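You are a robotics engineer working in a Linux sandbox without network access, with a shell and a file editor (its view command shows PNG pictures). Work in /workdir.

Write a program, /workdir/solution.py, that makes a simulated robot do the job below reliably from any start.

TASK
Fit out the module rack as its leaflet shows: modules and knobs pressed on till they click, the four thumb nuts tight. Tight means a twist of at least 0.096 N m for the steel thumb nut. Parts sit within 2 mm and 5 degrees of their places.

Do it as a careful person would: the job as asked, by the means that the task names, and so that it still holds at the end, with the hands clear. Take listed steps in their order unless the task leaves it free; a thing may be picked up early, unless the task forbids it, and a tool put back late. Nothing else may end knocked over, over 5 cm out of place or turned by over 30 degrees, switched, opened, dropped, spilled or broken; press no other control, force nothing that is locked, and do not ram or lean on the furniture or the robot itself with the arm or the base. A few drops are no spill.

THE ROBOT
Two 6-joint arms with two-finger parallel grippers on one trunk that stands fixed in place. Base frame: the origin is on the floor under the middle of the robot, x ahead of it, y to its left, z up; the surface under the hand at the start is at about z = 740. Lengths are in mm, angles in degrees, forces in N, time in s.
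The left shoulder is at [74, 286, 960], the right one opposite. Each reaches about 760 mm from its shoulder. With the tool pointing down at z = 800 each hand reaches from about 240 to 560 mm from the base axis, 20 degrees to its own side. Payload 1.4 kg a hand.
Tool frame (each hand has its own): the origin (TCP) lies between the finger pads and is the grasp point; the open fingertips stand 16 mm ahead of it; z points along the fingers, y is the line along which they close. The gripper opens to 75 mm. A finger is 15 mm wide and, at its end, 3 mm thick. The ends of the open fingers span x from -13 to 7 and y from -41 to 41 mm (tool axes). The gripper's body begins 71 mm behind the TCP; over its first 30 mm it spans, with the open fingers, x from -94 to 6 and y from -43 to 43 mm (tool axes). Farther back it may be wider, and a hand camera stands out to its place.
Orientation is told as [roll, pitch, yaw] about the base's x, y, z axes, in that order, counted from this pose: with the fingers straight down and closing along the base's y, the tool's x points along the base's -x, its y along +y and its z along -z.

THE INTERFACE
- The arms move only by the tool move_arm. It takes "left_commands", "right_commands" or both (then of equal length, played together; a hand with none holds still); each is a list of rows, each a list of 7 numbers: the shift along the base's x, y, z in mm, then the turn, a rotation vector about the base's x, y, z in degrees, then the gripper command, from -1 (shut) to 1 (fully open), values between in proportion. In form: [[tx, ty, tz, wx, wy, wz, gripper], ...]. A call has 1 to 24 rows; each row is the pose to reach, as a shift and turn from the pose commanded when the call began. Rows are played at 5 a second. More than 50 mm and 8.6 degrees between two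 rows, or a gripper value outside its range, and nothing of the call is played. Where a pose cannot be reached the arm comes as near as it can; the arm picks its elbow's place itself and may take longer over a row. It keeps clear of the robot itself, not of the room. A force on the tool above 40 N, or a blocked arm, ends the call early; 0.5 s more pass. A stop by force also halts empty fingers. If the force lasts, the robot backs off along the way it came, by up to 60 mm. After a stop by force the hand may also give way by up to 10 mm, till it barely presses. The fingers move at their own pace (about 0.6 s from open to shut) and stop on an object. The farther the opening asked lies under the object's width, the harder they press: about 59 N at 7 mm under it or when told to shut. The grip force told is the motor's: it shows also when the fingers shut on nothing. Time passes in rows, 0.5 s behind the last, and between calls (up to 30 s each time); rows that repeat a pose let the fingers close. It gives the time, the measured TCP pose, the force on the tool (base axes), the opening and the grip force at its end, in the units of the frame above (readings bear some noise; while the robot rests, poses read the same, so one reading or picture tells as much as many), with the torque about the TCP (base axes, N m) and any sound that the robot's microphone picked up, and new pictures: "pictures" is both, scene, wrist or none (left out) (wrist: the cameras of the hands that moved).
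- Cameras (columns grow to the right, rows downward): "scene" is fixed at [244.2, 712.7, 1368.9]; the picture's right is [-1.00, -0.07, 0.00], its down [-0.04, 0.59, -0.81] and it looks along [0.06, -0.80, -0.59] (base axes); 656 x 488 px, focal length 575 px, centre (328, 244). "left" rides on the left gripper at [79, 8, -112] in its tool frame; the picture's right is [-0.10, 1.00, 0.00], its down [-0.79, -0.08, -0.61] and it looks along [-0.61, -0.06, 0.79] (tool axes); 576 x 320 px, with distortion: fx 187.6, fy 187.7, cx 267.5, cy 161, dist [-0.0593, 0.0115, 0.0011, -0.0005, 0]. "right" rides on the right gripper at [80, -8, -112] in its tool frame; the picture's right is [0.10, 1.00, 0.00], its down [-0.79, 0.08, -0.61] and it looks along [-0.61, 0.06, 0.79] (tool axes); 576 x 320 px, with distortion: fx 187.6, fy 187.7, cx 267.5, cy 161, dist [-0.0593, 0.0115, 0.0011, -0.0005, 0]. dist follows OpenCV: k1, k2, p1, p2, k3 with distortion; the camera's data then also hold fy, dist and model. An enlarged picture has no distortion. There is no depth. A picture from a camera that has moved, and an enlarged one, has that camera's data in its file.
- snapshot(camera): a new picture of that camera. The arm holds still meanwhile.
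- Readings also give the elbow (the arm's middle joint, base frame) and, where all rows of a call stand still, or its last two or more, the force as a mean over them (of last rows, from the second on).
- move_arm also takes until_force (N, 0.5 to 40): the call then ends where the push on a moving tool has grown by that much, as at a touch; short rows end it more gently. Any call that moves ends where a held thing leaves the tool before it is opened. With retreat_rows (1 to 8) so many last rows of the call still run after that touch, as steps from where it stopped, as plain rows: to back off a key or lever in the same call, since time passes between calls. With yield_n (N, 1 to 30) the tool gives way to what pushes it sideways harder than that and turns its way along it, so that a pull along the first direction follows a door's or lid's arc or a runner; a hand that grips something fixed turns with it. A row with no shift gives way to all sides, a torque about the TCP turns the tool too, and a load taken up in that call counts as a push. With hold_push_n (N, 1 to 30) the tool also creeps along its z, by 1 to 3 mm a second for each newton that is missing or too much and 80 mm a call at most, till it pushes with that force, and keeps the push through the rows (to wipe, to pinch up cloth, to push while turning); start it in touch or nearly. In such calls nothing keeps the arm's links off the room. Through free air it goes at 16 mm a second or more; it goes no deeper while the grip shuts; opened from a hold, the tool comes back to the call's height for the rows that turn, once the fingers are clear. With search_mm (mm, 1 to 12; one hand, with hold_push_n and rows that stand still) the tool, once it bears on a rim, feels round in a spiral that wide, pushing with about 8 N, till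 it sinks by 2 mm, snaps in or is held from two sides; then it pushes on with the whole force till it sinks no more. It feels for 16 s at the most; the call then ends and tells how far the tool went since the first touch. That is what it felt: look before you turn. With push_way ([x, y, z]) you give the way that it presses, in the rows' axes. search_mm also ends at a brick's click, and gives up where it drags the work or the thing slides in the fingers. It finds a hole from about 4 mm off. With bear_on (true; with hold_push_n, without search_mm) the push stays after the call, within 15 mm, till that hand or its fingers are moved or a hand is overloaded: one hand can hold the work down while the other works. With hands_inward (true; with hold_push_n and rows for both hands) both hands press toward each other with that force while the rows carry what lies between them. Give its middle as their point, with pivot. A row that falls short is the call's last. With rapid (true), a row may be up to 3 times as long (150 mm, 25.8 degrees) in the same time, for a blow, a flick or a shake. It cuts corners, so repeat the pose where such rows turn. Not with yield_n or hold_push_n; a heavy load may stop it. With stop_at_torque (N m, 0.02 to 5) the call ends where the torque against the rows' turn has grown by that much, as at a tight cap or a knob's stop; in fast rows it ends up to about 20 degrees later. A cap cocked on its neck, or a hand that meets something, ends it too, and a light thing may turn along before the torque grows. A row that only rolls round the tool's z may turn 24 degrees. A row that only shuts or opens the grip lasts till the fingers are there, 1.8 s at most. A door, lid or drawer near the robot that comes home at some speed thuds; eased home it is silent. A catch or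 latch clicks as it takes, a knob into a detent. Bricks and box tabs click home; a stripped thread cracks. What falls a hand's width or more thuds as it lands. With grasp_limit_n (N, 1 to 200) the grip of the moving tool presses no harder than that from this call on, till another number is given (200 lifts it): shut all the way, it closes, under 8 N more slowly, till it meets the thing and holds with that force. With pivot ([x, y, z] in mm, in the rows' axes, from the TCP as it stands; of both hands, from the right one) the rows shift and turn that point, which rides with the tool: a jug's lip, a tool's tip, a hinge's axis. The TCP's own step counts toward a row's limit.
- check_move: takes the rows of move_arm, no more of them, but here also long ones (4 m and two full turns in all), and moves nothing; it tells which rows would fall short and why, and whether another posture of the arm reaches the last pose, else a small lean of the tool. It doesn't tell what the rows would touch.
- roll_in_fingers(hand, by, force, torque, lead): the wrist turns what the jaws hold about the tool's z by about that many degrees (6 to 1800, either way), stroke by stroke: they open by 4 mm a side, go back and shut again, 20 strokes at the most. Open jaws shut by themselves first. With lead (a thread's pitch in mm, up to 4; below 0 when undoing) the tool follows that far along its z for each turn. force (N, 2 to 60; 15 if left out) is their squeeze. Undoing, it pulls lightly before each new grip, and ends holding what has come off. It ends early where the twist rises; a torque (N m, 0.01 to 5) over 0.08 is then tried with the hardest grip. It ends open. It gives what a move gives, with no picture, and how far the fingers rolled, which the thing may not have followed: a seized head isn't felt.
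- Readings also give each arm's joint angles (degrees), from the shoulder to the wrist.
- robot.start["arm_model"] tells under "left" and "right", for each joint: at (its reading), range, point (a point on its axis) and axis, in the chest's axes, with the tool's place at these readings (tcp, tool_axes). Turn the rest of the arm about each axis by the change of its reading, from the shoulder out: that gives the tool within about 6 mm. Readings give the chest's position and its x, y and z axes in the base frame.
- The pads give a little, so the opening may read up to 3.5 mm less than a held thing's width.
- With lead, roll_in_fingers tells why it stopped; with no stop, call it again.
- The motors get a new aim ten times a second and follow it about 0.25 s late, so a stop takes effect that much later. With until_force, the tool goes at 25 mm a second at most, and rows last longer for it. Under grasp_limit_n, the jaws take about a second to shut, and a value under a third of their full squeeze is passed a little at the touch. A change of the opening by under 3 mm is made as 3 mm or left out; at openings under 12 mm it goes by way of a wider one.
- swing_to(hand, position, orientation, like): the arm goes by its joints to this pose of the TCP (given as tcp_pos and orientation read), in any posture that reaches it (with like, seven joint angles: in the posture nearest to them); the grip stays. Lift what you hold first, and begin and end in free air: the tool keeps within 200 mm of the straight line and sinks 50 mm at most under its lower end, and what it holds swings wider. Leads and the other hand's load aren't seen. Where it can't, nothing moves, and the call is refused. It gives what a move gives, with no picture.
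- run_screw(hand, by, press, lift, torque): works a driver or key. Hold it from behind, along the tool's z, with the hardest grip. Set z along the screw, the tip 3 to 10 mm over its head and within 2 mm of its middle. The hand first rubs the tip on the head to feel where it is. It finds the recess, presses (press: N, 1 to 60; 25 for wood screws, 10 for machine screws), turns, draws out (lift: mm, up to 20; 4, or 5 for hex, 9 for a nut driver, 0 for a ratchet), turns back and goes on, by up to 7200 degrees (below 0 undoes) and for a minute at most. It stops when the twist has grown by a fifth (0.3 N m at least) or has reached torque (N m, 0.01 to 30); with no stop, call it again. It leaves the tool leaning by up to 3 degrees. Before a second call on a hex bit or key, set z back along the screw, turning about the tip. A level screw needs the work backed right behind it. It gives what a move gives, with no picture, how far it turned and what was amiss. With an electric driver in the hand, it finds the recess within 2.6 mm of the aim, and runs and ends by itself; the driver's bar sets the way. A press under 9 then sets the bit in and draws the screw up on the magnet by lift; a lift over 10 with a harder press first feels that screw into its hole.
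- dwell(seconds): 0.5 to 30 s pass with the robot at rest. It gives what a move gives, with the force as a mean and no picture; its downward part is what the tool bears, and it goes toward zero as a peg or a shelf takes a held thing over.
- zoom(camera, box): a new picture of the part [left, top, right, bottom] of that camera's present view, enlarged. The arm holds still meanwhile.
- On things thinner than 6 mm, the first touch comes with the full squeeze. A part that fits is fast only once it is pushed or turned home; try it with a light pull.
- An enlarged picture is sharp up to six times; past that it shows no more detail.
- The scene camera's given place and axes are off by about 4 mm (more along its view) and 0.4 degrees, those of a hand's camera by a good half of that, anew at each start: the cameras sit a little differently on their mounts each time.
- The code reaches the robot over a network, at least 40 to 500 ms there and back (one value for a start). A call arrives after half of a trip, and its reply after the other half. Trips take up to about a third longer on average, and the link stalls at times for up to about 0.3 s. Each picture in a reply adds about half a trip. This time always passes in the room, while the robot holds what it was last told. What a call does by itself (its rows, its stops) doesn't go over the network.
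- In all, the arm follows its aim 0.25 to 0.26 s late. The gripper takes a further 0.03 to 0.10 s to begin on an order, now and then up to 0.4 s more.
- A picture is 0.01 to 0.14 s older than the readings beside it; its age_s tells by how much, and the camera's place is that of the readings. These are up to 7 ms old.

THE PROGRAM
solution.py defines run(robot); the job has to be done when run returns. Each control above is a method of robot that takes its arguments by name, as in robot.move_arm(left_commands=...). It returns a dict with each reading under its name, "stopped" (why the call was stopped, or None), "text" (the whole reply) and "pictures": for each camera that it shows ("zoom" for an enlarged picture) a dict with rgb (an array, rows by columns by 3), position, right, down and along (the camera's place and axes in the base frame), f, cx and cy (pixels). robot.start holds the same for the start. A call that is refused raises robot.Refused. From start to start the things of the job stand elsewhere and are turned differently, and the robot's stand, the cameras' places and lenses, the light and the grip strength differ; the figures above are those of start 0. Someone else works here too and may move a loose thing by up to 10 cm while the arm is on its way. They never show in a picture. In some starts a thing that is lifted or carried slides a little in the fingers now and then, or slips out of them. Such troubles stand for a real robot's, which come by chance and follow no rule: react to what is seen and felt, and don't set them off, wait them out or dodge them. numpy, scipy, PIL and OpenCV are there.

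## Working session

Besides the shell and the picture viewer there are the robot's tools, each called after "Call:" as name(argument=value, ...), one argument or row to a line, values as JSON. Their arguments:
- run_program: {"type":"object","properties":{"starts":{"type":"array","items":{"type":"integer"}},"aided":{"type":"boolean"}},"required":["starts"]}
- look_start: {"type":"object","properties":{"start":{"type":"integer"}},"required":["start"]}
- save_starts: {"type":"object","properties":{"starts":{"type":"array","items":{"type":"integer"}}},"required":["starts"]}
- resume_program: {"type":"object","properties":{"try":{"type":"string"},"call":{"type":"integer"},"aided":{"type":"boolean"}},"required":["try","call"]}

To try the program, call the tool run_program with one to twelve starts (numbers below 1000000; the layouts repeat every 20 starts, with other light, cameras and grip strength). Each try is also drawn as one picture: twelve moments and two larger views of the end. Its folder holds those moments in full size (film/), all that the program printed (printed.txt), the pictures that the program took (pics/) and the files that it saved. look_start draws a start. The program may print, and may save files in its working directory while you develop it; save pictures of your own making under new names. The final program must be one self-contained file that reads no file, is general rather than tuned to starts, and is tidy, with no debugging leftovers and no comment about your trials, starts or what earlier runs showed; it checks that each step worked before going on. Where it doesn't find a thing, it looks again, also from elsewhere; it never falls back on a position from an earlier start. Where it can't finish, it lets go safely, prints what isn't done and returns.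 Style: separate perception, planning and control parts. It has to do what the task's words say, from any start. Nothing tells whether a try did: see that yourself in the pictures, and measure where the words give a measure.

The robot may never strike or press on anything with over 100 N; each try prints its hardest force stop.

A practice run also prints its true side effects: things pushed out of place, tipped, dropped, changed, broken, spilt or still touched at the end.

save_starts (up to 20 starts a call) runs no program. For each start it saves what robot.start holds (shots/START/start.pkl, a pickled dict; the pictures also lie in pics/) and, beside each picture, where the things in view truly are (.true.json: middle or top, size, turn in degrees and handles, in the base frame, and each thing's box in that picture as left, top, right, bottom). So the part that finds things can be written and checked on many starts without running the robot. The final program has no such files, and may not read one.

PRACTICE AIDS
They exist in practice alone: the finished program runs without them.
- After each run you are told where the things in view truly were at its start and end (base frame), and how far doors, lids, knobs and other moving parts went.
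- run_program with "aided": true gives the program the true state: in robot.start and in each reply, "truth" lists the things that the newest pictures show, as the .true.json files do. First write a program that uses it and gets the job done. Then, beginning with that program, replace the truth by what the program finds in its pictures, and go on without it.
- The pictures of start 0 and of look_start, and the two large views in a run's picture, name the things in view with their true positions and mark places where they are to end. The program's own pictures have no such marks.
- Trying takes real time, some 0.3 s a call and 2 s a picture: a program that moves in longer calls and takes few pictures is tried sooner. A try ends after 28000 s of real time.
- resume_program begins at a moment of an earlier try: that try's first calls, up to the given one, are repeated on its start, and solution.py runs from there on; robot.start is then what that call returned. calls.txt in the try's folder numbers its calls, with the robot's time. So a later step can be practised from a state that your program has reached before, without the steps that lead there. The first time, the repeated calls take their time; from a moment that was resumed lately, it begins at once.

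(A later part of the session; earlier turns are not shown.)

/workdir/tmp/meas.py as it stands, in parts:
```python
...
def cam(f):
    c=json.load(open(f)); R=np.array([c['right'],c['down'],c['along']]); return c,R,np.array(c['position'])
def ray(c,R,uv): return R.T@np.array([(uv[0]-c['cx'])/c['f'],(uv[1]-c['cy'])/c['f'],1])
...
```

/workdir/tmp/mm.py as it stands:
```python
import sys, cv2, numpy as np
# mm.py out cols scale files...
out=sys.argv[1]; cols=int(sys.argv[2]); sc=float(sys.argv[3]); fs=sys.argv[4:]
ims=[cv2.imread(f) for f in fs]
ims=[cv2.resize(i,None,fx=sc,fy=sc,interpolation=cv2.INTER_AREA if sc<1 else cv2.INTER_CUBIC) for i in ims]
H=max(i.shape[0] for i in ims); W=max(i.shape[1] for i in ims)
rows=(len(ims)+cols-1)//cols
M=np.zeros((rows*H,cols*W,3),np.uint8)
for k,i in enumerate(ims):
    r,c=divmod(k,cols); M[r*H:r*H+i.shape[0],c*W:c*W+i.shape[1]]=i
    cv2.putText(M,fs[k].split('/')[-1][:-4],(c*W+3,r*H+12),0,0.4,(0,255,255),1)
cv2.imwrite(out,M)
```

View /workdir/tmp/b.png

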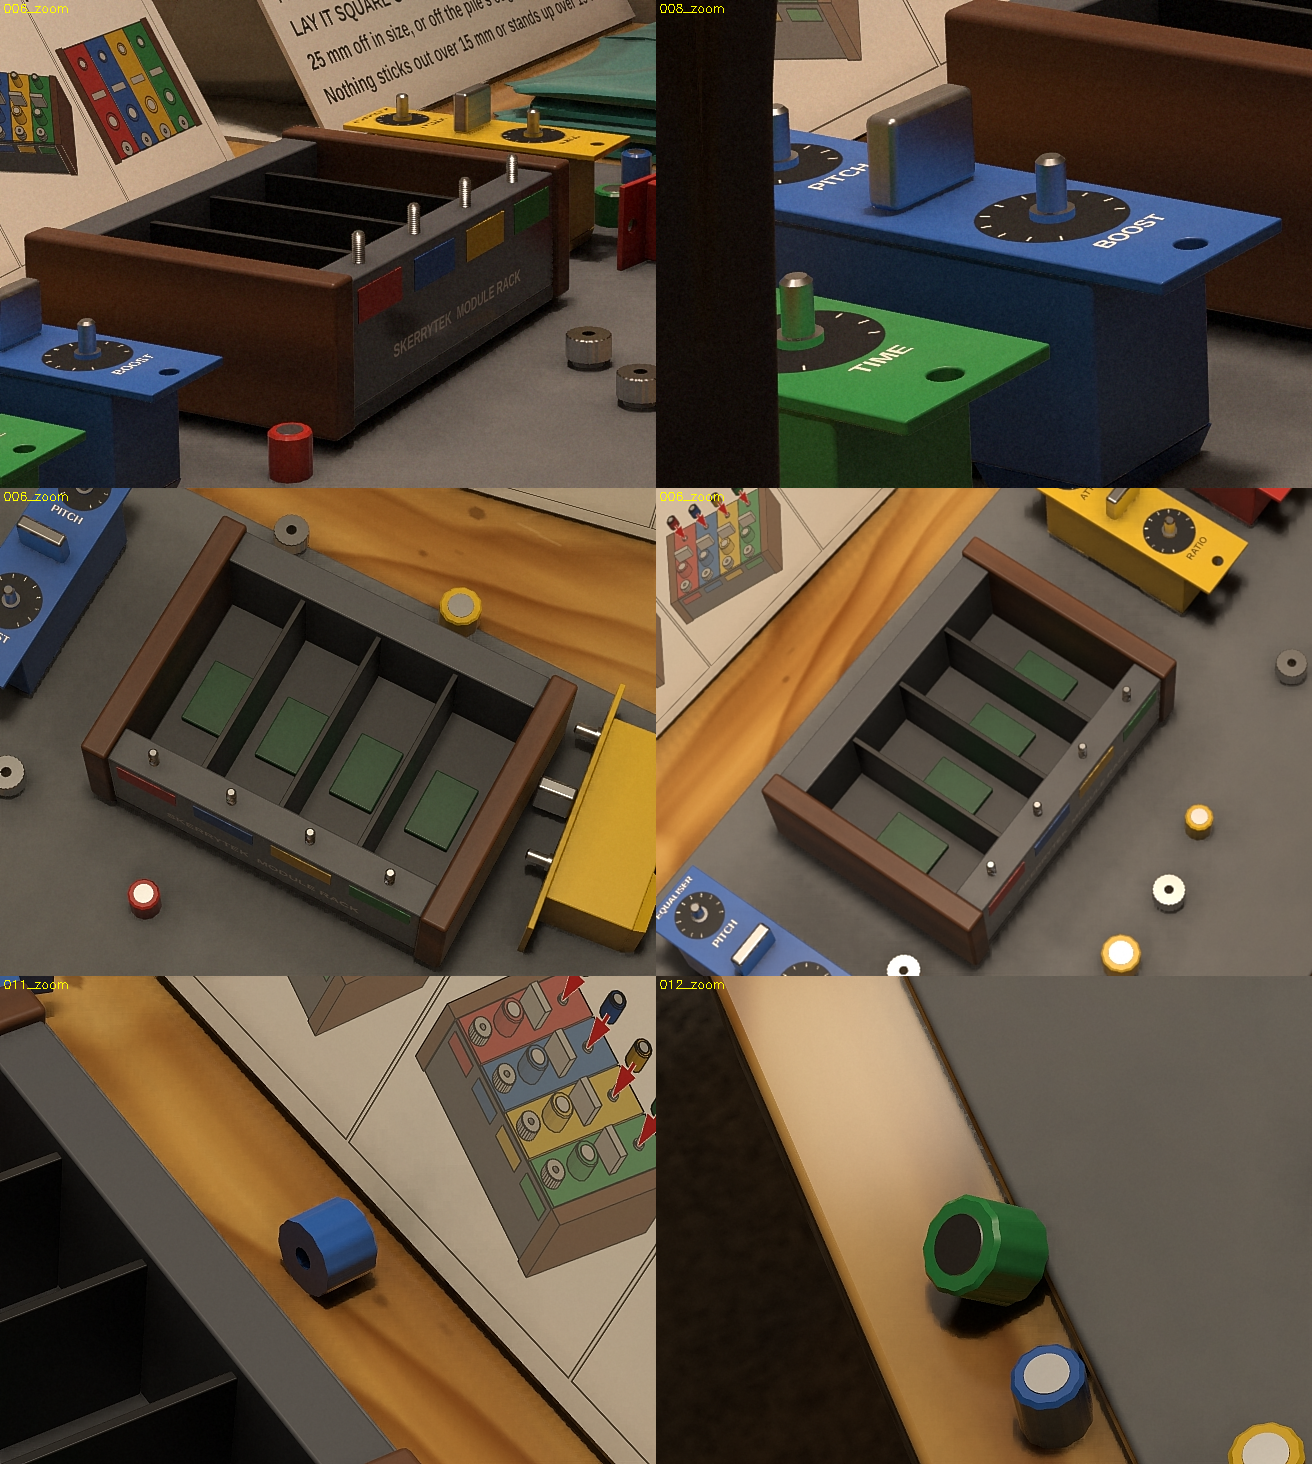

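```bash
cd /workdir; sed -i 's/^ims=\[cv2.imread(f) for f in fs\]/import os\nif os.path.exists(out): os.remove(out)\nims=[cv2.imread(f) for f in fs]/' tmp/mm.py; ls runs/006_start17/pics | grep png | sed -n 45,85p | tr '\n' ' '; sed -n 84,96p runs/006_start17/calls.txt; cat runs/006_start17/printed.txt
```

```text
078_zoom.png 081_left.png 082_zoom.png 085_left.png 086_zoom.png 088_left.png 089_zoom.png 092_left.png 093_zoom.png 095_left.png 096_zoom.png 099_left.png 100_zoom.png 102_left.png 103_zoom.png 107_zoom.png 108_zoom.png 109_left.png 110_zoom.png 113_zoom.png 114_zoom.png 115_left.png 116_zoom.png 118_zoom.png 119_zoom.png 120_left.png 121_zoom.png 124_zoom.png 125_zoom.png 126_left.png 127_zoom.png 129_zoom.png 130_zoom.png 131_left.png 132_zoom.png 139_right.png 140_zoom.png 142_right.png 143_zoom.png 146_right.png 147_zoom.png 84 111.4 s move_arm
85 111.9 s snapshot
86 112.4 s zoom
87 115.8 s move_arm
88 117.3 s move_arm
89 117.7 s zoom
90 118.3 s zoom
91 118.8 s snapshot
92 119.4 s zoom
93 122.0 s move_arm
94 122.4 s zoom
95 122.9 s zoom
96 123.5 s snapshot
```

```bash
cd /workdir; P=runs/006_start17/pics; python3 tmp/mm.py tmp/b.png 2 1 $P/107_zoom.png $P/108_zoom.png $P/113_zoom.png $P/118_zoom.png $P/109*.png $P/110*.png $P/120*.png $P/121*.png
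```

```text
(no output)
```

View /workdir/tmp/b.png

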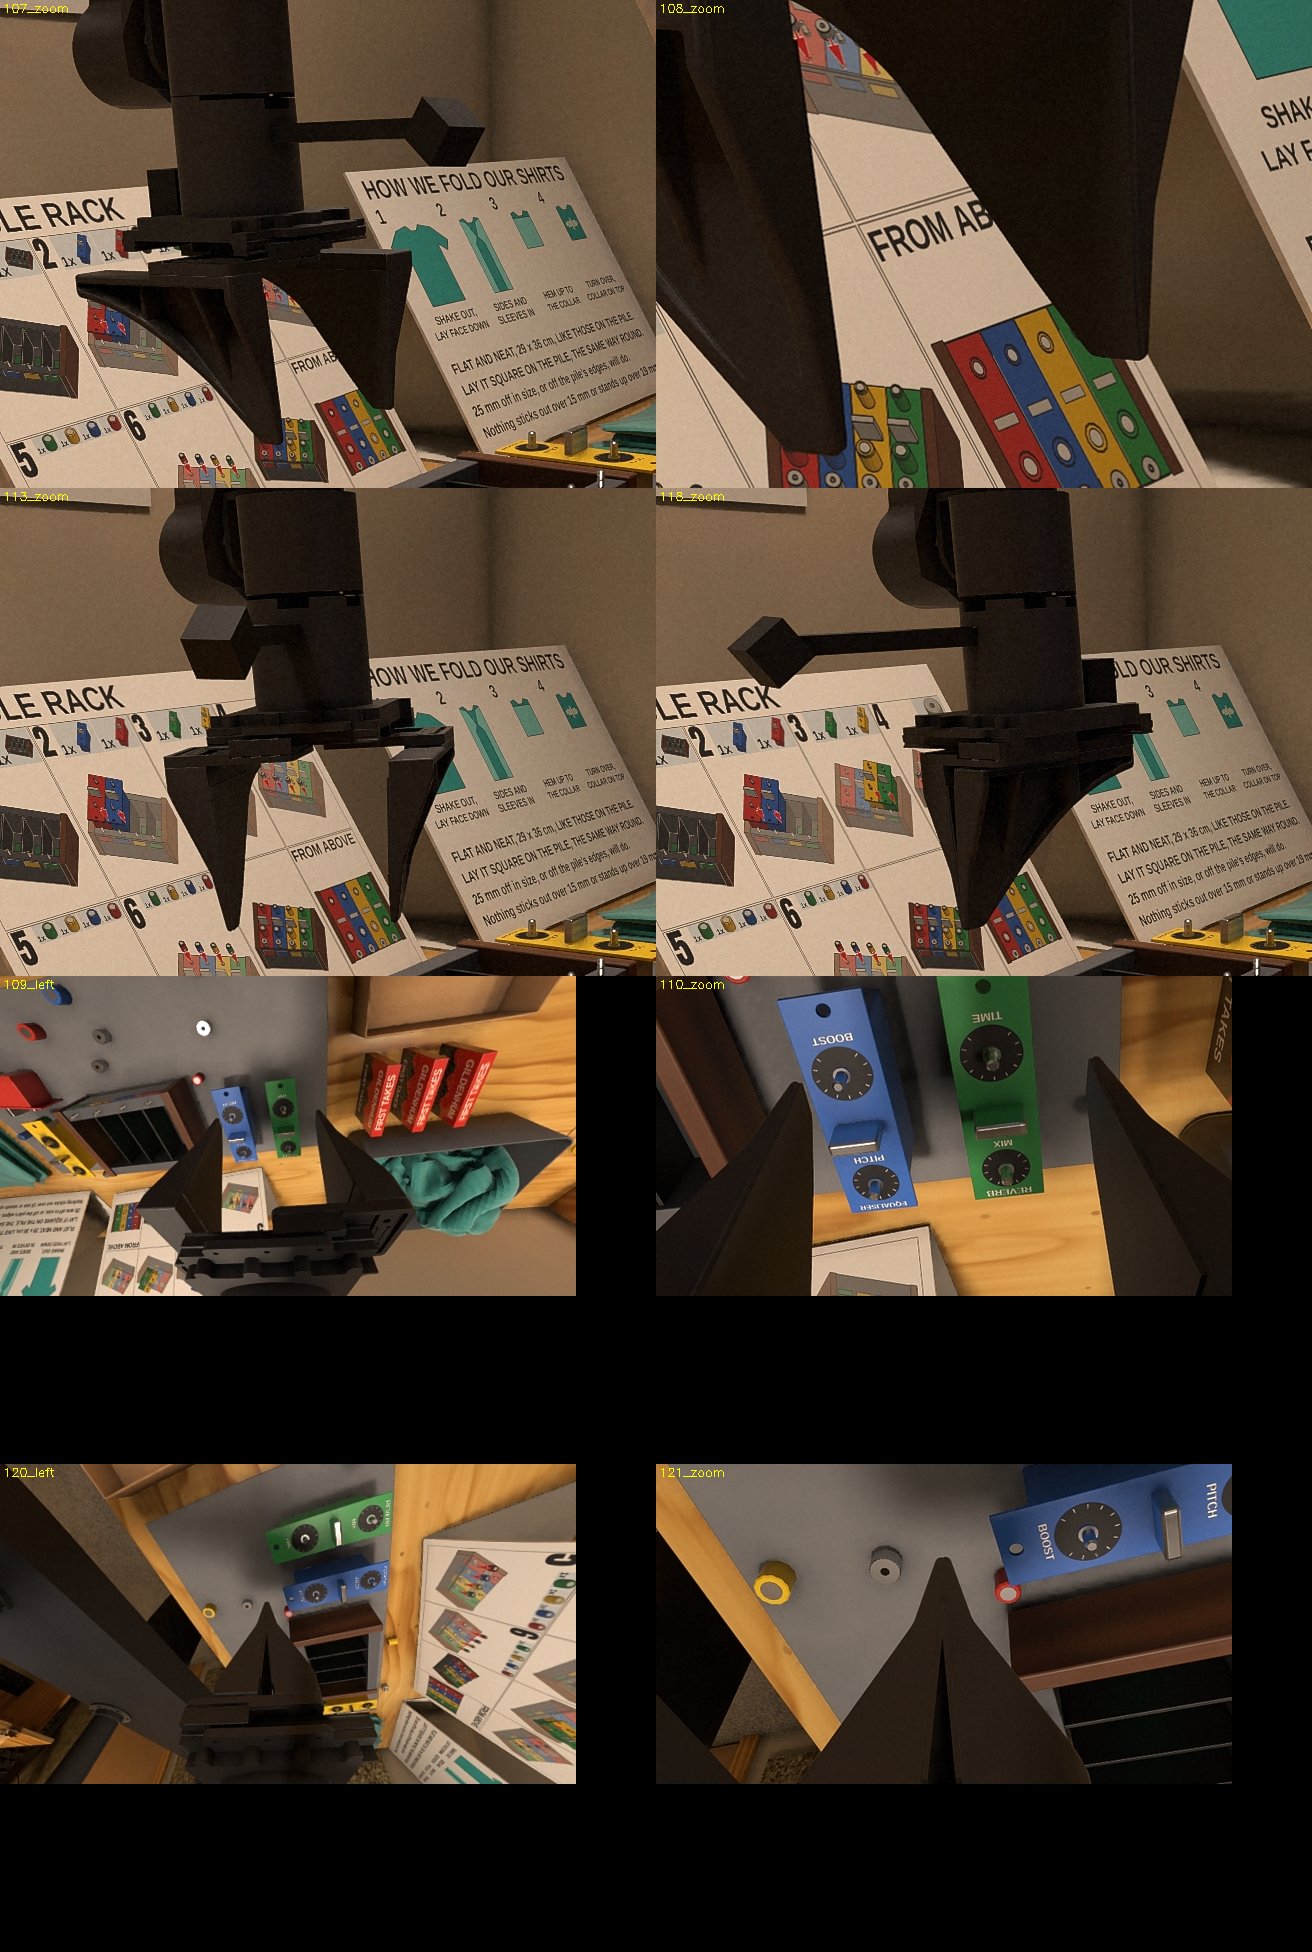

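```bash
cd /workdir; cat > src/p0_geom.py <<'E'
"""Fits out the module rack as its leaflet shows.

Sections: geometry and kinematics, shapes of the things, perception, planning, control, and the job.
Lengths are in mm and angles in radians, unless a name or a comment says degrees. A pose is a 4 x 4 matrix.
"""
import itertools

import cv2
import numpy as np
from scipy.spatial.transform import Rotation

# ======================================================================================================
# Geometry and kinematics
# ======================================================================================================

DEG = np.pi / 180
EX, EY, EZ = np.eye(3)
HANDS = ("left", "right")
SIDE = {"left": 1.0, "right": -1.0}


def rot(vector):
    return cv2.Rodrigues(np.asarray(vector, float))[0]


def rotvec(matrix):
    return Rotation.from_matrix(matrix).as_rotvec()


def unit(v):
    return v / (np.linalg.norm(v, axis=-1, keepdims=True) + 1e-12)


def pose(p=(0, 0, 0), R=np.eye(3)):
    T = np.eye(4)
    T[:3, :3], T[:3, 3] = R, p
    return T


def inverse(T):
    return pose(-T[:3, :3].T @ T[:3, 3], T[:3, :3].T)


def carry(T, points):
    return np.asarray(points, float) @ T[:3, :3].T + T[:3, 3]


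def shifted(T, shift):
    return pose(T[:3, 3] + shift, T[:3, :3])


def nudged(T, twist):
    """The pose shifted by twist[:3] and turned about its own origin by twist[3:], both in the outer axes."""
    return pose(T[:3, 3] + twist[:3], rot(twist[3:]) @ T[:3, :3])


def twist_to(A, B):
    return np.r_[B[:3, 3] - A[:3, 3], rotvec(B[:3, :3] @ A[:3, :3].T)]


def skew(v):
    return np.array([[0, -v[2], v[1]], [v[2], 0, -v[0]], [-v[1], v[0], 0]])


def lever(offset):
    """Turns a twist about one point into the same twist about a point that lies offset from it."""
    M = np.eye(6)
    M[:3, 3:] = -skew(offset)
    return M


def angle_between(a, b):
    return np.arccos(np.clip(unit(a) @ unit(b), -1, 1))


def turn_onto(a, b):
    """The shortest turn that takes direction a to direction b."""
    axis = np.cross(a, b)
    if np.linalg.norm(axis) < 1e-9:
        axis = np.cross(a, EX if abs(unit(a)[0]) < 0.9 else EY)
    return rot(unit(axis) * angle_between(a, b))


def wrapped(angle):
    return (angle + np.pi) % (2 * np.pi) - np.pi


def rots(axis, angles):
    """Turns about one coordinate axis (0, 1 or 2), for an array of angles."""
    angles = np.asarray(angles, float)
    i, j = (axis + 1) % 3, (axis + 2) % 3
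    R = np.zeros(angles.shape + (3, 3))
    R[..., axis, axis] = 1
    R[..., i, i] = R[..., j, j] = np.cos(angles)
    R[..., j, i] = np.sin(angles)
    R[..., i, j] = -R[..., j, i]
    return R


TOOL_DOWN = np.diag([-1.0, 1.0, -1.0])
TOOL_ON_WRIST = np.array([[0, 0, 1.0], [0, 1, 0], [-1, 0, 0]])
TCP_FROM_WRIST = np.array([44.0, 0.0, 166.3])
SHOULDER_OUT, SHOULDER_Z, UPPER_ARM, FOREARM, FOREARM_RISE, WRIST = 20.0, 960.0, 264.0, 245.0, 60.0, 74.0
# The joint ranges, less a reserve; the elbow is kept short of full stretch.
JOINT_LOW = np.array([-140, -84, -66, -86, -84, -115]) * DEG
JOINT_HIGH = np.array([140, 114, 82, 86.5, 84, 115]) * DEG


def tool_axes(yaw, tilt):
    """Tool axes with a level closing line. A positive tilt lowers the camera's side of the hand."""
    return rots(2, yaw) @ rots(1, -np.asarray(tilt, float)) @ TOOL_DOWN


def arm_base(hand):
    return np.array([60.0, 300.0 * SIDE[hand], 0.0])


def joint_frames(hand, q):
    """A point on each joint's axis, the axes, and the tool's pose."""
    turn = rots(2, q[0])
    upper, fore, wrist = (turn @ rots(1, a) for a in np.cumsum(q[1:4]))
    hand_axes = wrist @ rots(2, q[4])
    R = hand_axes @ rots(0, q[5]) @ TOOL_ON_WRIST
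    foot = arm_base(hand) + SHOULDER_Z * EZ
    shoulder = foot + SHOULDER_OUT * turn[:, 0]
    elbow = shoulder + UPPER_ARM * upper[:, 2]
    fore_end = elbow + fore @ [FOREARM, 0, FOREARM_RISE]
    centre = fore_end + WRIST * wrist[:, 0]
    points = np.array([foot, shoulder, elbow, fore_end, centre, centre])
    axes = np.array([EZ, turn[:, 1], turn[:, 1], turn[:, 1], wrist[:, 2], hand_axes[:, 0]])
    return points, axes, pose(centre + R @ TCP_FROM_WRIST, R)


def forward(hand, q):
    return joint_frames(hand, q)[2]


def jacobian(hand, q):
    points, axes, T = joint_frames(hand, q)
    return np.hstack([np.cross(axes, T[:3, 3] - points), axes]).T


def joints_for(hand, T):
    """Joint angles for one tool pose or a stack of them; NaN where the arm is too short."""
    R = T[..., :3, :3]
    centre = T[..., :3, 3] - R @ TCP_FROM_WRIST - arm_base(hand)
    q0 = np.arctan2(centre[..., 1], centre[..., 0])
    M = rots(2, -q0) @ R @ TOOL_ON_WRIST.T
    pitch = np.arctan2(-M[..., 2, 0], M[..., 0, 0])
    pitch = np.where(pitch < -np.pi / 2, pitch + 2 * np.pi, pitch)
    out = np.hypot(centre[..., 0], centre[..., 1]) - WRIST * np.cos(pitch) - SHOULDER_OUT
    up = centre[..., 2] + WRIST * np.sin(pitch) - SHOULDER_Z
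    lower = np.hypot(FOREARM, FOREARM_RISE)
    cosine = (out ** 2 + up ** 2 - UPPER_ARM ** 2 - lower ** 2) / (2 * UPPER_ARM * lower)
    bend = np.arccos(np.where(np.abs(cosine) <= 1, cosine, np.nan))
    q1 = np.arctan2(out, up) - np.arctan2(lower * np.sin(bend), UPPER_ARM + lower * np.cos(bend))
    q2 = bend + np.arctan2(FOREARM_RISE, FOREARM) - np.pi / 2
    return np.stack([q0, q1, q2, pitch - q1 - q2, np.arcsin(np.clip(M[..., 1, 0], -1, 1)),
                     np.arctan2(-M[..., 1, 2], M[..., 1, 1])], -1)


def joint_room(q):
    """How far the nearest joint is from its end; negative out of reach."""
    return np.nan_to_num(np.minimum(q - JOINT_LOW, JOINT_HIGH - q).min(-1), nan=-1.0)

E
cat > src/p1_shape.py <<'E'

# ======================================================================================================
# Shapes of the things
# ======================================================================================================

MATERIALS = ("any", "red", "blue", "yellow", "green", "brown", "wood", "grey", "dark", "steel")
MATERIAL = {name: k for k, name in enumerate(MATERIALS)}


class Shape:
    """A union of six-sided blocks and upright cylinders, with the edges by which it is found in a picture."""

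    def __init__(self):
        self.planes, self.block_material, self.corners = [], [], []
        self.cylinders, self.cylinder_material = [], []
        self.lines, self.rings, self.flanks = [], [], []

    def block(self, bottom, top, material, edges="all", fillet=0.0):
        """A block between two rectangles, each given as (x0, x1, y0, y1, z)."""
        v = np.array([[r[i], r[j], r[4]] for r in (bottom, top) for i, j in ((0, 2), (1, 2), (1, 3), (0, 3))], float)
        faces = [(3, 2, 1, 0), (4, 5, 6, 7)] + [(i, (i + 1) % 4, (i + 1) % 4 + 4, i + 4) for i in range(4)]
        normals = unit(np.array([np.cross(v[f[2]] - v[f[0]], v[f[3]] - v[f[1]]) for f in faces]))
        self.planes.append(np.c_[normals, [n @ v[f[0]] for n, f in zip(normals, faces)]])
        self.block_material.append(MATERIAL[material])
        self.corners.append(v)
        wanted = {"all": range(6), "none": [], "top": [1], "front": [5]}[edges]
        for a, b in itertools.combinations(range(6), 2):
            shared = sorted(set(faces[a]) & set(faces[b]))
            if len(shared) == 2 and (a in wanted or b in wanted):
                self.lines.append(np.r_[v[shared[0]], v[shared[1]], normals[a], normals[b], fillet])
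        return self

    def box(self, x, y, z, material, edges="all", fillet=0.0):
        x, y = sorted(x), sorted(y)
        return self.block((*x, *y, z[0]), (*x, *y, z[1]), material, edges, fillet)

    def cylinder(self, x, y, radius, z, material, edges=("top", "flank", "bottom")):
        self.cylinders.append((x, y, radius, z[0], z[1]))
        self.cylinder_material.append(MATERIAL[material])
        self.rings += [(x, y, radius, height) for name, height in zip(("bottom", "top"), z) if name in edges]
        if "flank" in edges:
            self.flanks.append((x, y, radius, z[0], z[1]))
        return self

    def done(self):
        self.planes = np.array(self.planes).reshape(-1, 6, 4)
        self.cylinders = np.array(self.cylinders, float).reshape(-1, 5)
        self.lines = np.array(self.lines).reshape(-1, 13)
        self.materials = np.array(self.block_material + self.cylinder_material)
        points = self.corners + [[(x - r, y - r, z0), (x + r, y + r, z1)] for x, y, r, z0, z1 in self.cylinders]
        self.low, self.high = np.vstack(points).min(0), np.vstack(points).max(0)
        self.middle, self.radius = (self.low + self.high) / 2, np.linalg.norm(self.high - self.low) / 2
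        return self

    def hits(self, origin, rays):
        """For unit rays from one point: the distance to the first hit, and that solid's number."""
        with np.errstate(divide="ignore", invalid="ignore"):
            rate = (rays @ self.planes[:, :, :3].reshape(-1, 3).T).reshape(len(rays), len(self.planes), 6)
            t = (self.planes[:, :, 3] - self.planes[:, :, :3] @ origin) / rate
            enter, leave = np.where(rate < 0, t, -np.inf).max(2), np.where(rate >= 0, t, np.inf).min(2)
            x, y, radius, z0, z1 = self.cylinders.T
            a = rays[:, :1] ** 2 + rays[:, 1:2] ** 2
            b = rays[:, :1] * (origin[0] - x) + rays[:, 1:2] * (origin[1] - y)
            root = np.sqrt(b * b - a * ((origin[0] - x) ** 2 + (origin[1] - y) ** 2 - radius ** 2))
            t0, t1 = (z0 - origin[2]) / rays[:, 2:], (z1 - origin[2]) / rays[:, 2:]
            enter = np.hstack([enter, np.maximum((-b - root) / a, np.minimum(t0, t1))])
            leave = np.hstack([leave, np.minimum((-b + root) / a, np.maximum(t0, t1))])
            enter = np.where((enter <= leave) & (enter > 0), enter, np.inf)
        return enter.min(1), enter.argmin(1)

    def distance(self, points):
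        """About how far each point lies outside the shape; negative inside."""
        out = points @ self.planes[:, :, :3].reshape(-1, 3).T - self.planes[:, :, 3].ravel()
        out = out.reshape(len(points), len(self.planes), 6)
        blocks = np.sqrt((np.maximum(out, 0) ** 2).sum(2)) + np.minimum(out.max(2), 0)
        x, y, radius, z0, z1 = self.cylinders.T
        side = np.hypot(points[:, :1] - x, points[:, 1:2] - y) - radius
        end = np.maximum(z0 - points[:, 2:], points[:, 2:] - z1)
        cylinders = np.hypot(np.maximum(side, 0), np.maximum(end, 0)) + np.minimum(np.maximum(side, end), 0)
        return np.hstack([blocks, cylinders]).min(1)

    def edge_points(self, eye, spacing):
        """Points on the edges that face the eye, their tangents, and the step from a sharp edge to its fillet."""
        points, tangents, steps = [np.zeros((0, 3))], [np.zeros((0, 3))], [np.zeros((0, 3))]
        for line in self.lines:
            a, b, n1, n2, fillet = line[:3], line[3:6], line[6:9], line[9:12], line[12]
            facing, length = (int(n1 @ (eye - a) > 0) + int(n2 @ (eye - a) > 0)), np.linalg.norm(b - a)
            count = int(length / spacing)
            if facing == 0 or count == 0 or (facing == 2 and fillet > 0):
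                continue
            p = a + np.outer((np.arange(count) + 0.5) / count, b - a)
            outward = unit(np.cross(b - a, eye - a))
            outward *= np.sign(outward @ (n1 + n2))
            points.append(p)
            tangents.append(np.tile((b - a) / length, (count, 1)))
            steps.append(np.tile(fillet * (outward - n1 - n2), (count, 1)))
        for x, y, radius, z in self.rings:
            angles = np.linspace(0, 2 * np.pi, max(8, int(9 * radius / spacing)), endpoint=False)
            outward = np.c_[np.cos(angles), np.sin(angles), 0 * angles]
            points.append([x, y, z] + radius * outward)
            tangents.append(outward @ skew(EZ).T)
            steps.append(0 * outward)
        for x, y, radius, z0, z1 in self.flanks:
            count = max(1, int(1.4 * (z1 - z0) / spacing))
            heights = z0 + (z1 - z0) * (np.arange(count) + 0.5) / count
            toward = np.arctan2(eye[1] - y, eye[0] - x)
            half = np.arccos(min(1.0, radius / np.hypot(eye[0] - x, eye[1] - y)))
            for a in (toward - half, toward + half):
                points.append([x + radius * np.cos(a), y + radius * np.sin(a), 0] + np.outer(heights, EZ))
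                tangents.append(np.tile(EZ, (count, 1)))
                steps.append(np.zeros((count, 3)))
        return np.vstack(points), np.vstack(tangents), np.vstack(steps)

E
cat > src/cal_models.py <<'E'
D=dict(pl=68,pw=20.5,pz=52,pt=2,hx=-60,hr=3.3,d1=-26,d1r=15.5,d2=46,d2r=13.5,sr=3,sz=65,cr=4.5,cz=54,hc=7,ht=3.5,hw=13,hz=73,bl=49.5,bw=19,bz=6,fi=20,ft=3,fit=3,
  cy0=86,cy1=98,cx=71,ch=64,ri=50.5,ro=68,rz=58,sx=-60,pitch=43,str=2.5,stz=73,dt=1.2,dz=56,tw=16,tz0=41,tz1=52,px=17,py=13,pzz=7,fl=4,
  Lr=10.8,Sr=7.85,kh=17,kc=1.5,Lc=7,Sc=5,nr=9.4,nh=13,nz=4,ncr=7,nhr=2.6,bx=165,by=320)
def module_shape(c,D=D):
    s=Shape(); d=type('d',(),D)
    s.box((-d.pl,d.pl),(-d.pw,d.pw),(d.pz-d.pt,d.pz),c)
    s.box((-d.bl,d.bl),(-d.bw,d.bw),(d.bz,d.pz-d.pt),c)
    for k in (-1,1):
        s.block((*sorted((k*(d.fi+d.fit),k*(d.bl-d.ft))),-d.bw+d.ft,d.bw-d.ft,0),(*sorted((k*d.fi,k*d.bl)),-d.bw,d.bw,d.bz),c)
    s.box((d.hc-d.ht,d.hc+d.ht),(-d.hw,d.hw),(d.pz,d.hz),'steel',fillet=1.5)
    s.cylinder(d.hx,0,d.hr,(d.pz-.1,d.pz+.03),'any',('top',))
    for x,r in ((d.d1,d.d1r),(d.d2,d.d2r)):
        s.cylinder(x,0,r,(d.pz,d.pz+.03),'dark',('top',))
        s.cylinder(x,0,d.cr,(d.pz,d.cz),'steel',('top',))
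        s.cylinder(x,0,d.sr,(d.cz,d.sz),'steel',('top','flank'))
    return s.done()
def rack_shape(D=D):
    s=Shape(); d=type('d',(),D)
    for k in (-1,1):
        s.box((-d.cx,d.cx),(k*d.cy0,k*d.cy1),(0,d.ch),'brown',fillet=2)
        s.box((k*d.ri,k*d.ro),(-d.cy0,d.cy0),(0,d.rz),'grey')
    s.box((-d.ri,d.ri),(-d.cy0,d.cy0),(0,d.fl),'grey','none')
    for k in (-1,0,1): s.box((-d.ri,d.ri),(k*d.pitch-d.dt,k*d.pitch+d.dt),(0,d.dz),'grey','top')
    for k,c in zip((1.5,.5,-.5,-1.5),('red','blue','yellow','green')):
        y=k*d.pitch
        s.cylinder(d.sx,y,d.str,(d.rz,d.stz),'steel',('top','flank'))
        s.box((-d.ro-.4,-d.ro),(y-d.tw,y+d.tw),(d.tz0,d.tz1),c,'front')
        s.box((-d.px,d.px),(y-d.py,y+d.py),(d.fl,d.pzz),'green','top')
    return s.done()
def knob_shape(c,big,D=D):
    s=Shape(); d=type('d',(),D); r=d.Lr if big else d.Sr
    s.cylinder(0,0,r,(0,d.kh-d.kc),c); s.cylinder(0,0,r-d.kc,(d.kh-d.kc,d.kh-.1),c,())
    s.cylinder(0,0,d.Lc if big else d.Sc,(d.kh-.1,d.kh),'steel',('top',)); s.cylinder(0,0,3.2,(-.03,0),'dark',('bottom',))
    return s.done()
def nut_shape(D=D):
    s=Shape(); d=type('d',(),D)
    s.cylinder(0,0,d.nr,(d.nz,d.nh),'steel'); s.cylinder(0,0,d.ncr,(0,d.nz),'steel',('flank','bottom')); s.cylinder(0,0,d.nhr,(-.03,d.nh+.03),'dark',('top','bottom'))
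    return s.done()
def board_shape(D=D):
    return Shape().box((-D['bx'],D['bx']),(-D['by'],D['by']),(-10,0),'grey','top').done()
def table_shape(): return Shape().box((-215,500),(-900,900),(-40,-10),'wood','none').done()
def hand_shape(opening):
    s=Shape(); g=opening/2
    for k in (-1,1):
        for (x0,x1,y0,y1,z),(a0,a1,b0,b1,c) in [((-18,10,-1.5,8,-5),(-12,10,-1.5,5,18)),((-50,10,-1.5,22,-45),(-18,10,-1.5,8,-5)),((-94,10,-1.5,34,-71),(-50,10,-1.5,22,-45))]:
            s.block((x0,x1,*sorted((k*(g+y0),k*(g+y1))),z),(a0,a1,*sorted((k*(g+b0),k*(g+b1))),c),'dark','none')
    s.box((-94,12),(-46,46),(-101,-66),'dark','none')
    return s.done()
E
cat > src/p2_view.py <<'E'

# ======================================================================================================
# Perception: pictures and edges
# ======================================================================================================

# Hue and its spread in degrees, and the least saturation, of the coloured materials in white light.
HUES = {"red": (1, 9, 0.40), "blue": (216, 20, 0.30), "yellow": (48, 6.5, 0.50), "green": (122, 24, 0.25),
        "brown": (16, 14, 0.20), "wood": (33, 8, 0.25)}


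def material_odds(rgb):
    """How well each white-balanced colour suits each material, from 0 to 1; the materials are the last axis."""
    flat = np.ascontiguousarray(rgb, np.float32).reshape(-1, 1, 3)
    hue, saturation, value = cv2.cvtColor(np.maximum(flat, 0), cv2.COLOR_RGB2HSV)[:, 0].T
    chroma = saturation * value
    odds = np.ones((len(flat), len(MATERIALS)), np.float32)
    for name, (middle, spread, least) in HUES.items():
        off = (hue - middle + 180) % 360 - 180
        odds[:, MATERIAL[name]] = (np.exp(-0.5 * off ** 2 / (spread ** 2 + (120 / (chroma + 2)) ** 2))
                                   * np.clip(0.5 + (chroma / (value + 6) - least) / 0.3, 0, 1))
    plain = np.clip(0.5 + (0.27 - chroma / (value + 20)) / 0.25, 0, 1)
    odds[:, MATERIAL["grey"]] = plain
    odds[:, MATERIAL["dark"]] = np.maximum(plain, np.clip(1.5 - value / 40, 0, 1)) * np.clip(2 - value / 90, 0.2, 1)
    return odds.reshape(rgb.shape[:-1] + (len(MATERIALS),))


class Picture:
    """A picture free of distortion and colour cast, and the pose of its camera (x right, y down, z along)."""

    def __init__(self, data, white=np.ones(3)):
        self.f, self.centre = float(data["f"]), np.array([data["cx"], data["cy"]], float) - PIXEL_MIDDLE
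        image = np.asarray(data["rgb"])
        if data.get("dist") is not None:
            K = np.array([[self.f, 0, self.centre[0]], [0, self.f, self.centre[1]], [0, 0, 1]])
            lens = K.copy()
            lens[1, 1] = data.get("fy", self.f)
            image = cv2.undistort(image, lens, np.asarray(data["dist"], float), None, K)
        self.image = (image / white).astype(np.float32)
        self.size = np.array(image.shape[1::-1])
        U, _, V = np.linalg.svd(np.array([data["right"], data["down"], data["along"]], float).T)
        self.told = pose(data["position"], U @ V)
        self.T = self.told

    def project(self, points):
        """Pixels and depths of points."""
        local = carry(inverse(self.T), points)
        return self.centre + self.f * local[..., :2] / np.maximum(local[..., 2:], 1e-3), local[..., 2]

    def rays(self, pixels):
        pixels = np.asarray(pixels, float)
        flat = (pixels - self.centre) / self.f
        return unit(np.concatenate([flat, np.ones(pixels.shape[:-1] + (1,))], -1) @ self.T[:3, :3].T)

    def on_level(self, pixels, z):
        rays = self.rays(pixels)
        return self.T[:3, 3] + rays * ((z - self.T[2, 3]) / np.minimum(rays[..., 2:], -1e-3))

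    def holds(self, pixels, margin=0.0):
        return ((pixels >= margin) & (pixels <= self.size - 1 - margin)).all(-1)

    def at(self, pixels, image=None):
        pixels = np.asarray(pixels, np.float32)
        return cv2.remap(self.image if image is None else image, pixels[..., 0], pixels[..., 1], cv2.INTER_LINEAR,
                         borderMode=cv2.BORDER_REPLICATE)


PIXEL_MIDDLE = 0.5


def cast(origin, rays, solids):
    """Traces unit rays through (shape, pose) pairs: distance, pair's number, solid's number and material."""
    distance = np.full(len(rays), np.inf)
    owner, part, material = np.full(len(rays), -1), np.full(len(rays), -1), np.zeros(len(rays), int)
    for k, (shape, T) in enumerate(solids):
        to_middle = carry(T, shape.middle) - origin
        gap = to_middle @ to_middle - shape.radius ** 2
        near = np.flatnonzero(rays @ to_middle > np.sqrt(gap)) if gap > 0 else np.arange(len(rays))
        if len(near):
            t, solid = shape.hits(carry(inverse(T), origin), rays[near] @ T[:3, :3])
            closer = t < distance[near]
            near, solid = near[closer], solid[closer]
            distance[near], owner[near], part[near], material[near] = t[closer], k, solid, shape.materials[solid]
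    return distance, owner, part, material


class Edges:
    """Points on the visible edges of some solids, each with the likely places of that edge across it."""

    CHOICES = 3

    def __init__(self, picture, solids, wanted, reach):
        self.picture = picture
        eye = picture.T[:3, 3]
        found = []
        for k in wanted:
            shape, T = solids[k]
            span = max(np.linalg.norm(carry(T, shape.middle) - eye), 0.8 * shape.radius)
            spacing = np.clip(9 * span / picture.f, shape.radius / 40, shape.radius / 6)
            points, tangents, steps = shape.edge_points(carry(inverse(T), eye), spacing)
            found.append((carry(T, points), tangents @ T[:3, :3].T, points + steps, np.full(len(points), k)))
        points, tangents, local, owner = (np.concatenate(column) for column in zip(*found))
        pixels, depth = picture.project(points)
        along = picture.project(points + 0.1 * tangents)[0] - pixels
        keep = picture.holds(pixels, 6) & (depth > 30) & (np.linalg.norm(along, axis=1) * depth > 0.02 * picture.f)
        points, local, owner, pixels, along = points[keep], local[keep], owner[keep], pixels[keep], unit(along[keep])
        normal = np.c_[-along[:, 1], along[:, 0]]
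        probes = pixels + np.array([0, -2, 2, -5, 5])[:, None, None] * normal
        distance, hit, part, material = (a.reshape(5, -1) for a in
                                         cast(eye, picture.rays(probes.reshape(-1, 2)), solids))
        range_ = np.linalg.norm(points - eye, axis=1)
        shown = (distance[0] > range_ - 0.4) & ~((distance[3:] < range_ - 12) & (hit[3:] != owner)).any(0)
        outline = np.abs(np.minimum(distance[1], 5e3) - np.minimum(distance[2], 5e3)) > 4 + 12 * range_ / picture.f
        crease = (material[1] == material[2]) & ~outline
        shown &= ~(crease & ((hit[1] != hit[2]) | (part[1] != part[2])))
        self.local, self.owner, self.normal, self.range = local[shown], owner[shown], normal[shown], range_[shown]
        self.trust = np.where(material[1] == material[2], np.where(crease, 0.3, 0.6), 1.0)[shown]
        self.pixels = picture.project(self.points([T for _, T in solids]))[0]
        self.offset, self.strength = self.search(material[1][shown], material[2][shown], int(np.ceil(reach)))

    def points(self, poses):
        T = np.asarray(poses)[self.owner]
        return np.einsum("nij,nj->ni", T[:, :3, :3], self.local) + T[:, :3, 3]

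    def search(self, before, after, reach):
        """The best steps in colour along each normal, judged by the materials that belong on both sides."""
        count = len(self.pixels)
        if count == 0:
            return np.zeros((0, self.CHOICES)), np.zeros((0, self.CHOICES))
        across = np.arange(-reach - 4, reach + 5)
        line = self.pixels[:, None] + across[None, :, None] * self.normal[:, None]
        tangent = np.c_[self.normal[:, 1], -self.normal[:, 0]][:, None]
        profile = sum(self.picture.at(line + k * tangent) for k in (-1.5, -0.5, 0.5, 1.5)) / 4
        width = profile.shape[1] - 6
        one, two, three = (profile[:, 3 + k:3 + k + width] - profile[:, 3 - k:3 - k + width] for k in (1, 2, 3))
        step = np.linalg.norm(0.55 * one + 0.35 * two + 0.1 * three, axis=2)
        near, far = (profile[:, :width] + profile[:, 1:width + 1]) / 2, (profile[:, 5:-1] + profile[:, 6:]) / 2
        rows = np.arange(count)
        suits = (0.1 + 0.9 * material_odds(near)[rows, :, before]) * (0.1 + 0.9 * material_odds(far)[rows, :, after])
        contrast = step / (6 + 0.12 * (near + far).mean(2))
        score = (suits * contrast ** 2 / (1 + contrast ** 2))[:, 1:-1]
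        left, middle, right = step[:, :-2], step[:, 1:-1], step[:, 2:]
        score = score * ((middle > left) & (middle >= right)) * self.picture.holds(line[:, 4:-4], 2)
        exact = across[4:-4] + 0.5 * (left - right) / np.minimum(left - 2 * middle + right, -1e-6)
        best = np.argsort(-score, axis=1)[:, :self.CHOICES]
        strength = np.take_along_axis(score, best, 1)
        return np.where(strength > 0, np.take_along_axis(exact, best, 1), 0.0), strength

    def moved(self, poses):
        """How far each point has moved along its normal, the points, and the rate of that move per mm."""
        picture, points = self.picture, self.points(poses)
        pixels, depth = picture.project(points)
        slant = -((pixels - picture.centre) * self.normal).sum(1) / picture.f
        rate = (np.c_[self.normal, slant] * (picture.f / np.maximum(depth, 1))[:, None]) @ picture.T[:3, :3].T
        return ((pixels - self.pixels) * self.normal).sum(1), points, rate

    def match(self, moved, sigma):
        """Each point's miss of its likeliest edge, and the weight of that match."""
        miss = self.offset - moved[:, None]
        odds = self.strength * np.exp(-0.5 * (miss / np.reshape(sigma, (-1, 1))) ** 2)
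        total = odds.sum(1)
        return (odds * miss).sum(1) / (total + 1e-9), total / (total + 0.12)

E
cat > tmp/lib.py <<'E'
import sys,glob,pickle,json,os
for f in ['p0_geom','p1_shape','cal_models','p2_view']: exec(open(f'/workdir/src/{f}.py').read())
np.set_printoptions(precision=2,suppress=True,linewidth=200)
def load(run):
    L=pickle.load(open(run+'/log.pkl','rb')); files=sorted(glob.glob(run+'/pics/*.png')); files=[f for f in files if '/000_' not in f]
    out=[]; k=0; last=L[0][2]
    for name,kw,r,n,cmd in L[1:]:
        if 'left_tcp_pos' in r: last=r
        for c,p in r['pictures'].items():
            out.append(dict(cam=kw['camera'],zoom=name=='zoom',data=p,file=files[k],read=last,truth=r.get('truth'),cmd=cmd)); k+=1
    return L,out
def pic(e,white=None):
    d=dict(e['data']); d['rgb']=cv2.imread(e['file'])[:,:,::-1]; return Picture(d,np.ones(3) if white is None else white)
def readpose(r,h): return pose(r[h+'_tcp_pos'],Rotation.from_euler('xyz',r[h+'_orientation'],degrees=True).as_matrix()@TOOL_DOWN)
def draw(p,solids,wanted,sc=1,reach=3,gain=1):
    E=Edges(p,solids,wanted,reach); im=np.clip(p.image[:,:,::-1]*gain,0,255).astype(np.uint8); im=cv2.resize(im,None,fx=sc,fy=sc,interpolation=cv2.INTER_CUBIC)
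    miss,w=E.match(np.zeros(len(E.pixels)),1.0)
    for px,ww in zip(E.pixels,w):
        cv2.circle(im,tuple(np.round(((px+.5)*sc-.5)*16).astype(int)),16,(0,255,0) if ww>.4 else (255,0,255),-1,cv2.LINE_AA,4)
    return im
E
cat > tmp/cal1.py <<'E'
exec(open('/workdir/tmp/lib.py').read())
def bodies(truth,rack,D):
    S={'rack':(rack_shape(D),pose(rack)),'board':(board_shape(D),pose(rack-[60,0,0])),'table':(table_shape(),pose(rack-[60,0,0]))}
    seen=set()
    for t in truth:
        n=t['name']; c=np.array(t['centre']); key=(n,tuple(c))
        if key in seen: continue
        seen.add(key)
        if n.endswith('module'):
            sh=module_shape(n.split()[0],D)
            if t['tilt']<3: S[n]=(sh,pose([c[0],c[1],750]))
            else:
                S[n]=(sh,None,c,t['yaw'])
        elif n.endswith('knob') and t['tilt']<3: S[n]=(knob_shape(n.split()[1],n[0]=='l',D),pose([c[0],c[1],t['foot_top_z'][0]]))
        elif n.endswith('nut') and t['tilt']<3: S[n+str(len(S))]=(nut_shape(D),pose([c[0],c[1],750]))
    return S
def fitcam(p,solids,wanted,sig=(5,.01),reaches=(12,6,3),pivot=None):
    T0=p.T.copy(); W=np.diag([1/sig[0]**2]*3+[1/sig[1]**2]*3)
    for reach in reaches:
        E=Edges(p,solids,wanted,reach); poses=[T for _,T in solids]
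        if len(E.pixels)<10: return 0,None
        for s in np.geomspace(reach*.7,max(.7,reach/6),7):
            m,P,rate=E.moved(poses); miss,w=E.match(m,s); w=w*E.trust/s**2*.2
            J=-np.c_[rate,np.cross(P-p.T[:3,3],rate)]
            H=J.T@(J*w[:,None])
            p.T=nudged(p.T,np.linalg.solve(H+W,J.T@(w*miss)-W@twist_to(T0,p.T)))
    m,P,rate=E.moved(poses); miss,w=E.match(m,1.0)
    return (w*E.trust).sum()/E.trust.sum(),H
def white_of(p,solids):
    g=np.stack(np.meshgrid(np.arange(5,p.size[0],10),np.arange(5,p.size[1],10)),-1).reshape(-1,2)
    d,o,_,m=cast(p.T[:3,3],p.rays(g),solids); c=p.image[g[o==1,1],g[o==1,0]]+1
    w=np.median(c/c.mean(1,keepdims=True),0); return w
if __name__=='__main__':
  ims=[]
  for run,rack in [('runs/005_start7',[511,20,750]),('runs/005_start10',[561,-30,750]),('runs/005_start12',[511,-30,750]),('runs/005_start17',[461,-30,750])]:
    L,P=load(run); rack=np.array(rack,float)
    S=bodies(L[0][2]['truth'],rack,D); S={k:v for k,v in S.items() if v[1] is not None}
    solids=list(S.values()); wanted=[k for k,n in enumerate(S) if n!='table']
    p=pic(P[0]); w=white_of(p,solids); p=pic(P[0],w); print(w,fitcam(p,solids,wanted,reaches=(8,4,3))[0]); T=p.T
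    for e in P[1:3]:
        p=pic(e,w); p.T=T; print(fitcam(p,solids,wanted,reaches=(6,3))[0],twist_to(p.told,p.T)*[1,1,1,57,57,57]); T=p.T
    ims.append(draw(p,solids,wanted,gain=1.5))
  cv2.imwrite('tmp/a.png',np.vstack([np.hstack(ims[:2]),np.hstack(ims[2:])]))
E
rm -f tmp/a.png; time python3 tmp/cal1.py
```

```text
[1.09 1.01 0.9 ] 0.6962226438229002
0.7024021936333958 [-0.22  1.89 -2.34  0.3  -0.15 -0.14]
0.5511183935958406 [-0.45 -4.56 -5.91  0.77  0.04 -0.33]
[1.1  1.01 0.89] 0.6840128606525887
0.648446339568685 [ 3.32 -4.99 -7.63 -0.26 -0.05 -0.35]
0.6451922032540996 [ 0.38 -6.43 -9.5  -0.22 -0.22 -0.29]
[1.1  1.02 0.88] 0.6750134766454366
0.6436057979750833 [-2.32 -0.94 -3.19  0.12 -0.31  0.1 ]
0.6426346951725411 [-4.54 -0.57 -3.46  0.08 -0.42  0.08]
[1.13 0.99 0.88] 0.5795775635681423
0.5764373850920558 [ 2.38 -7.58 -1.92 -0.5   0.19 -0.15]
0.536790373550214 [ 5.33 -8.17 -1.87 -0.59  0.41 -0.21]
real	0m2.186s
user	0m3.439s
sys	0m0.132s
```

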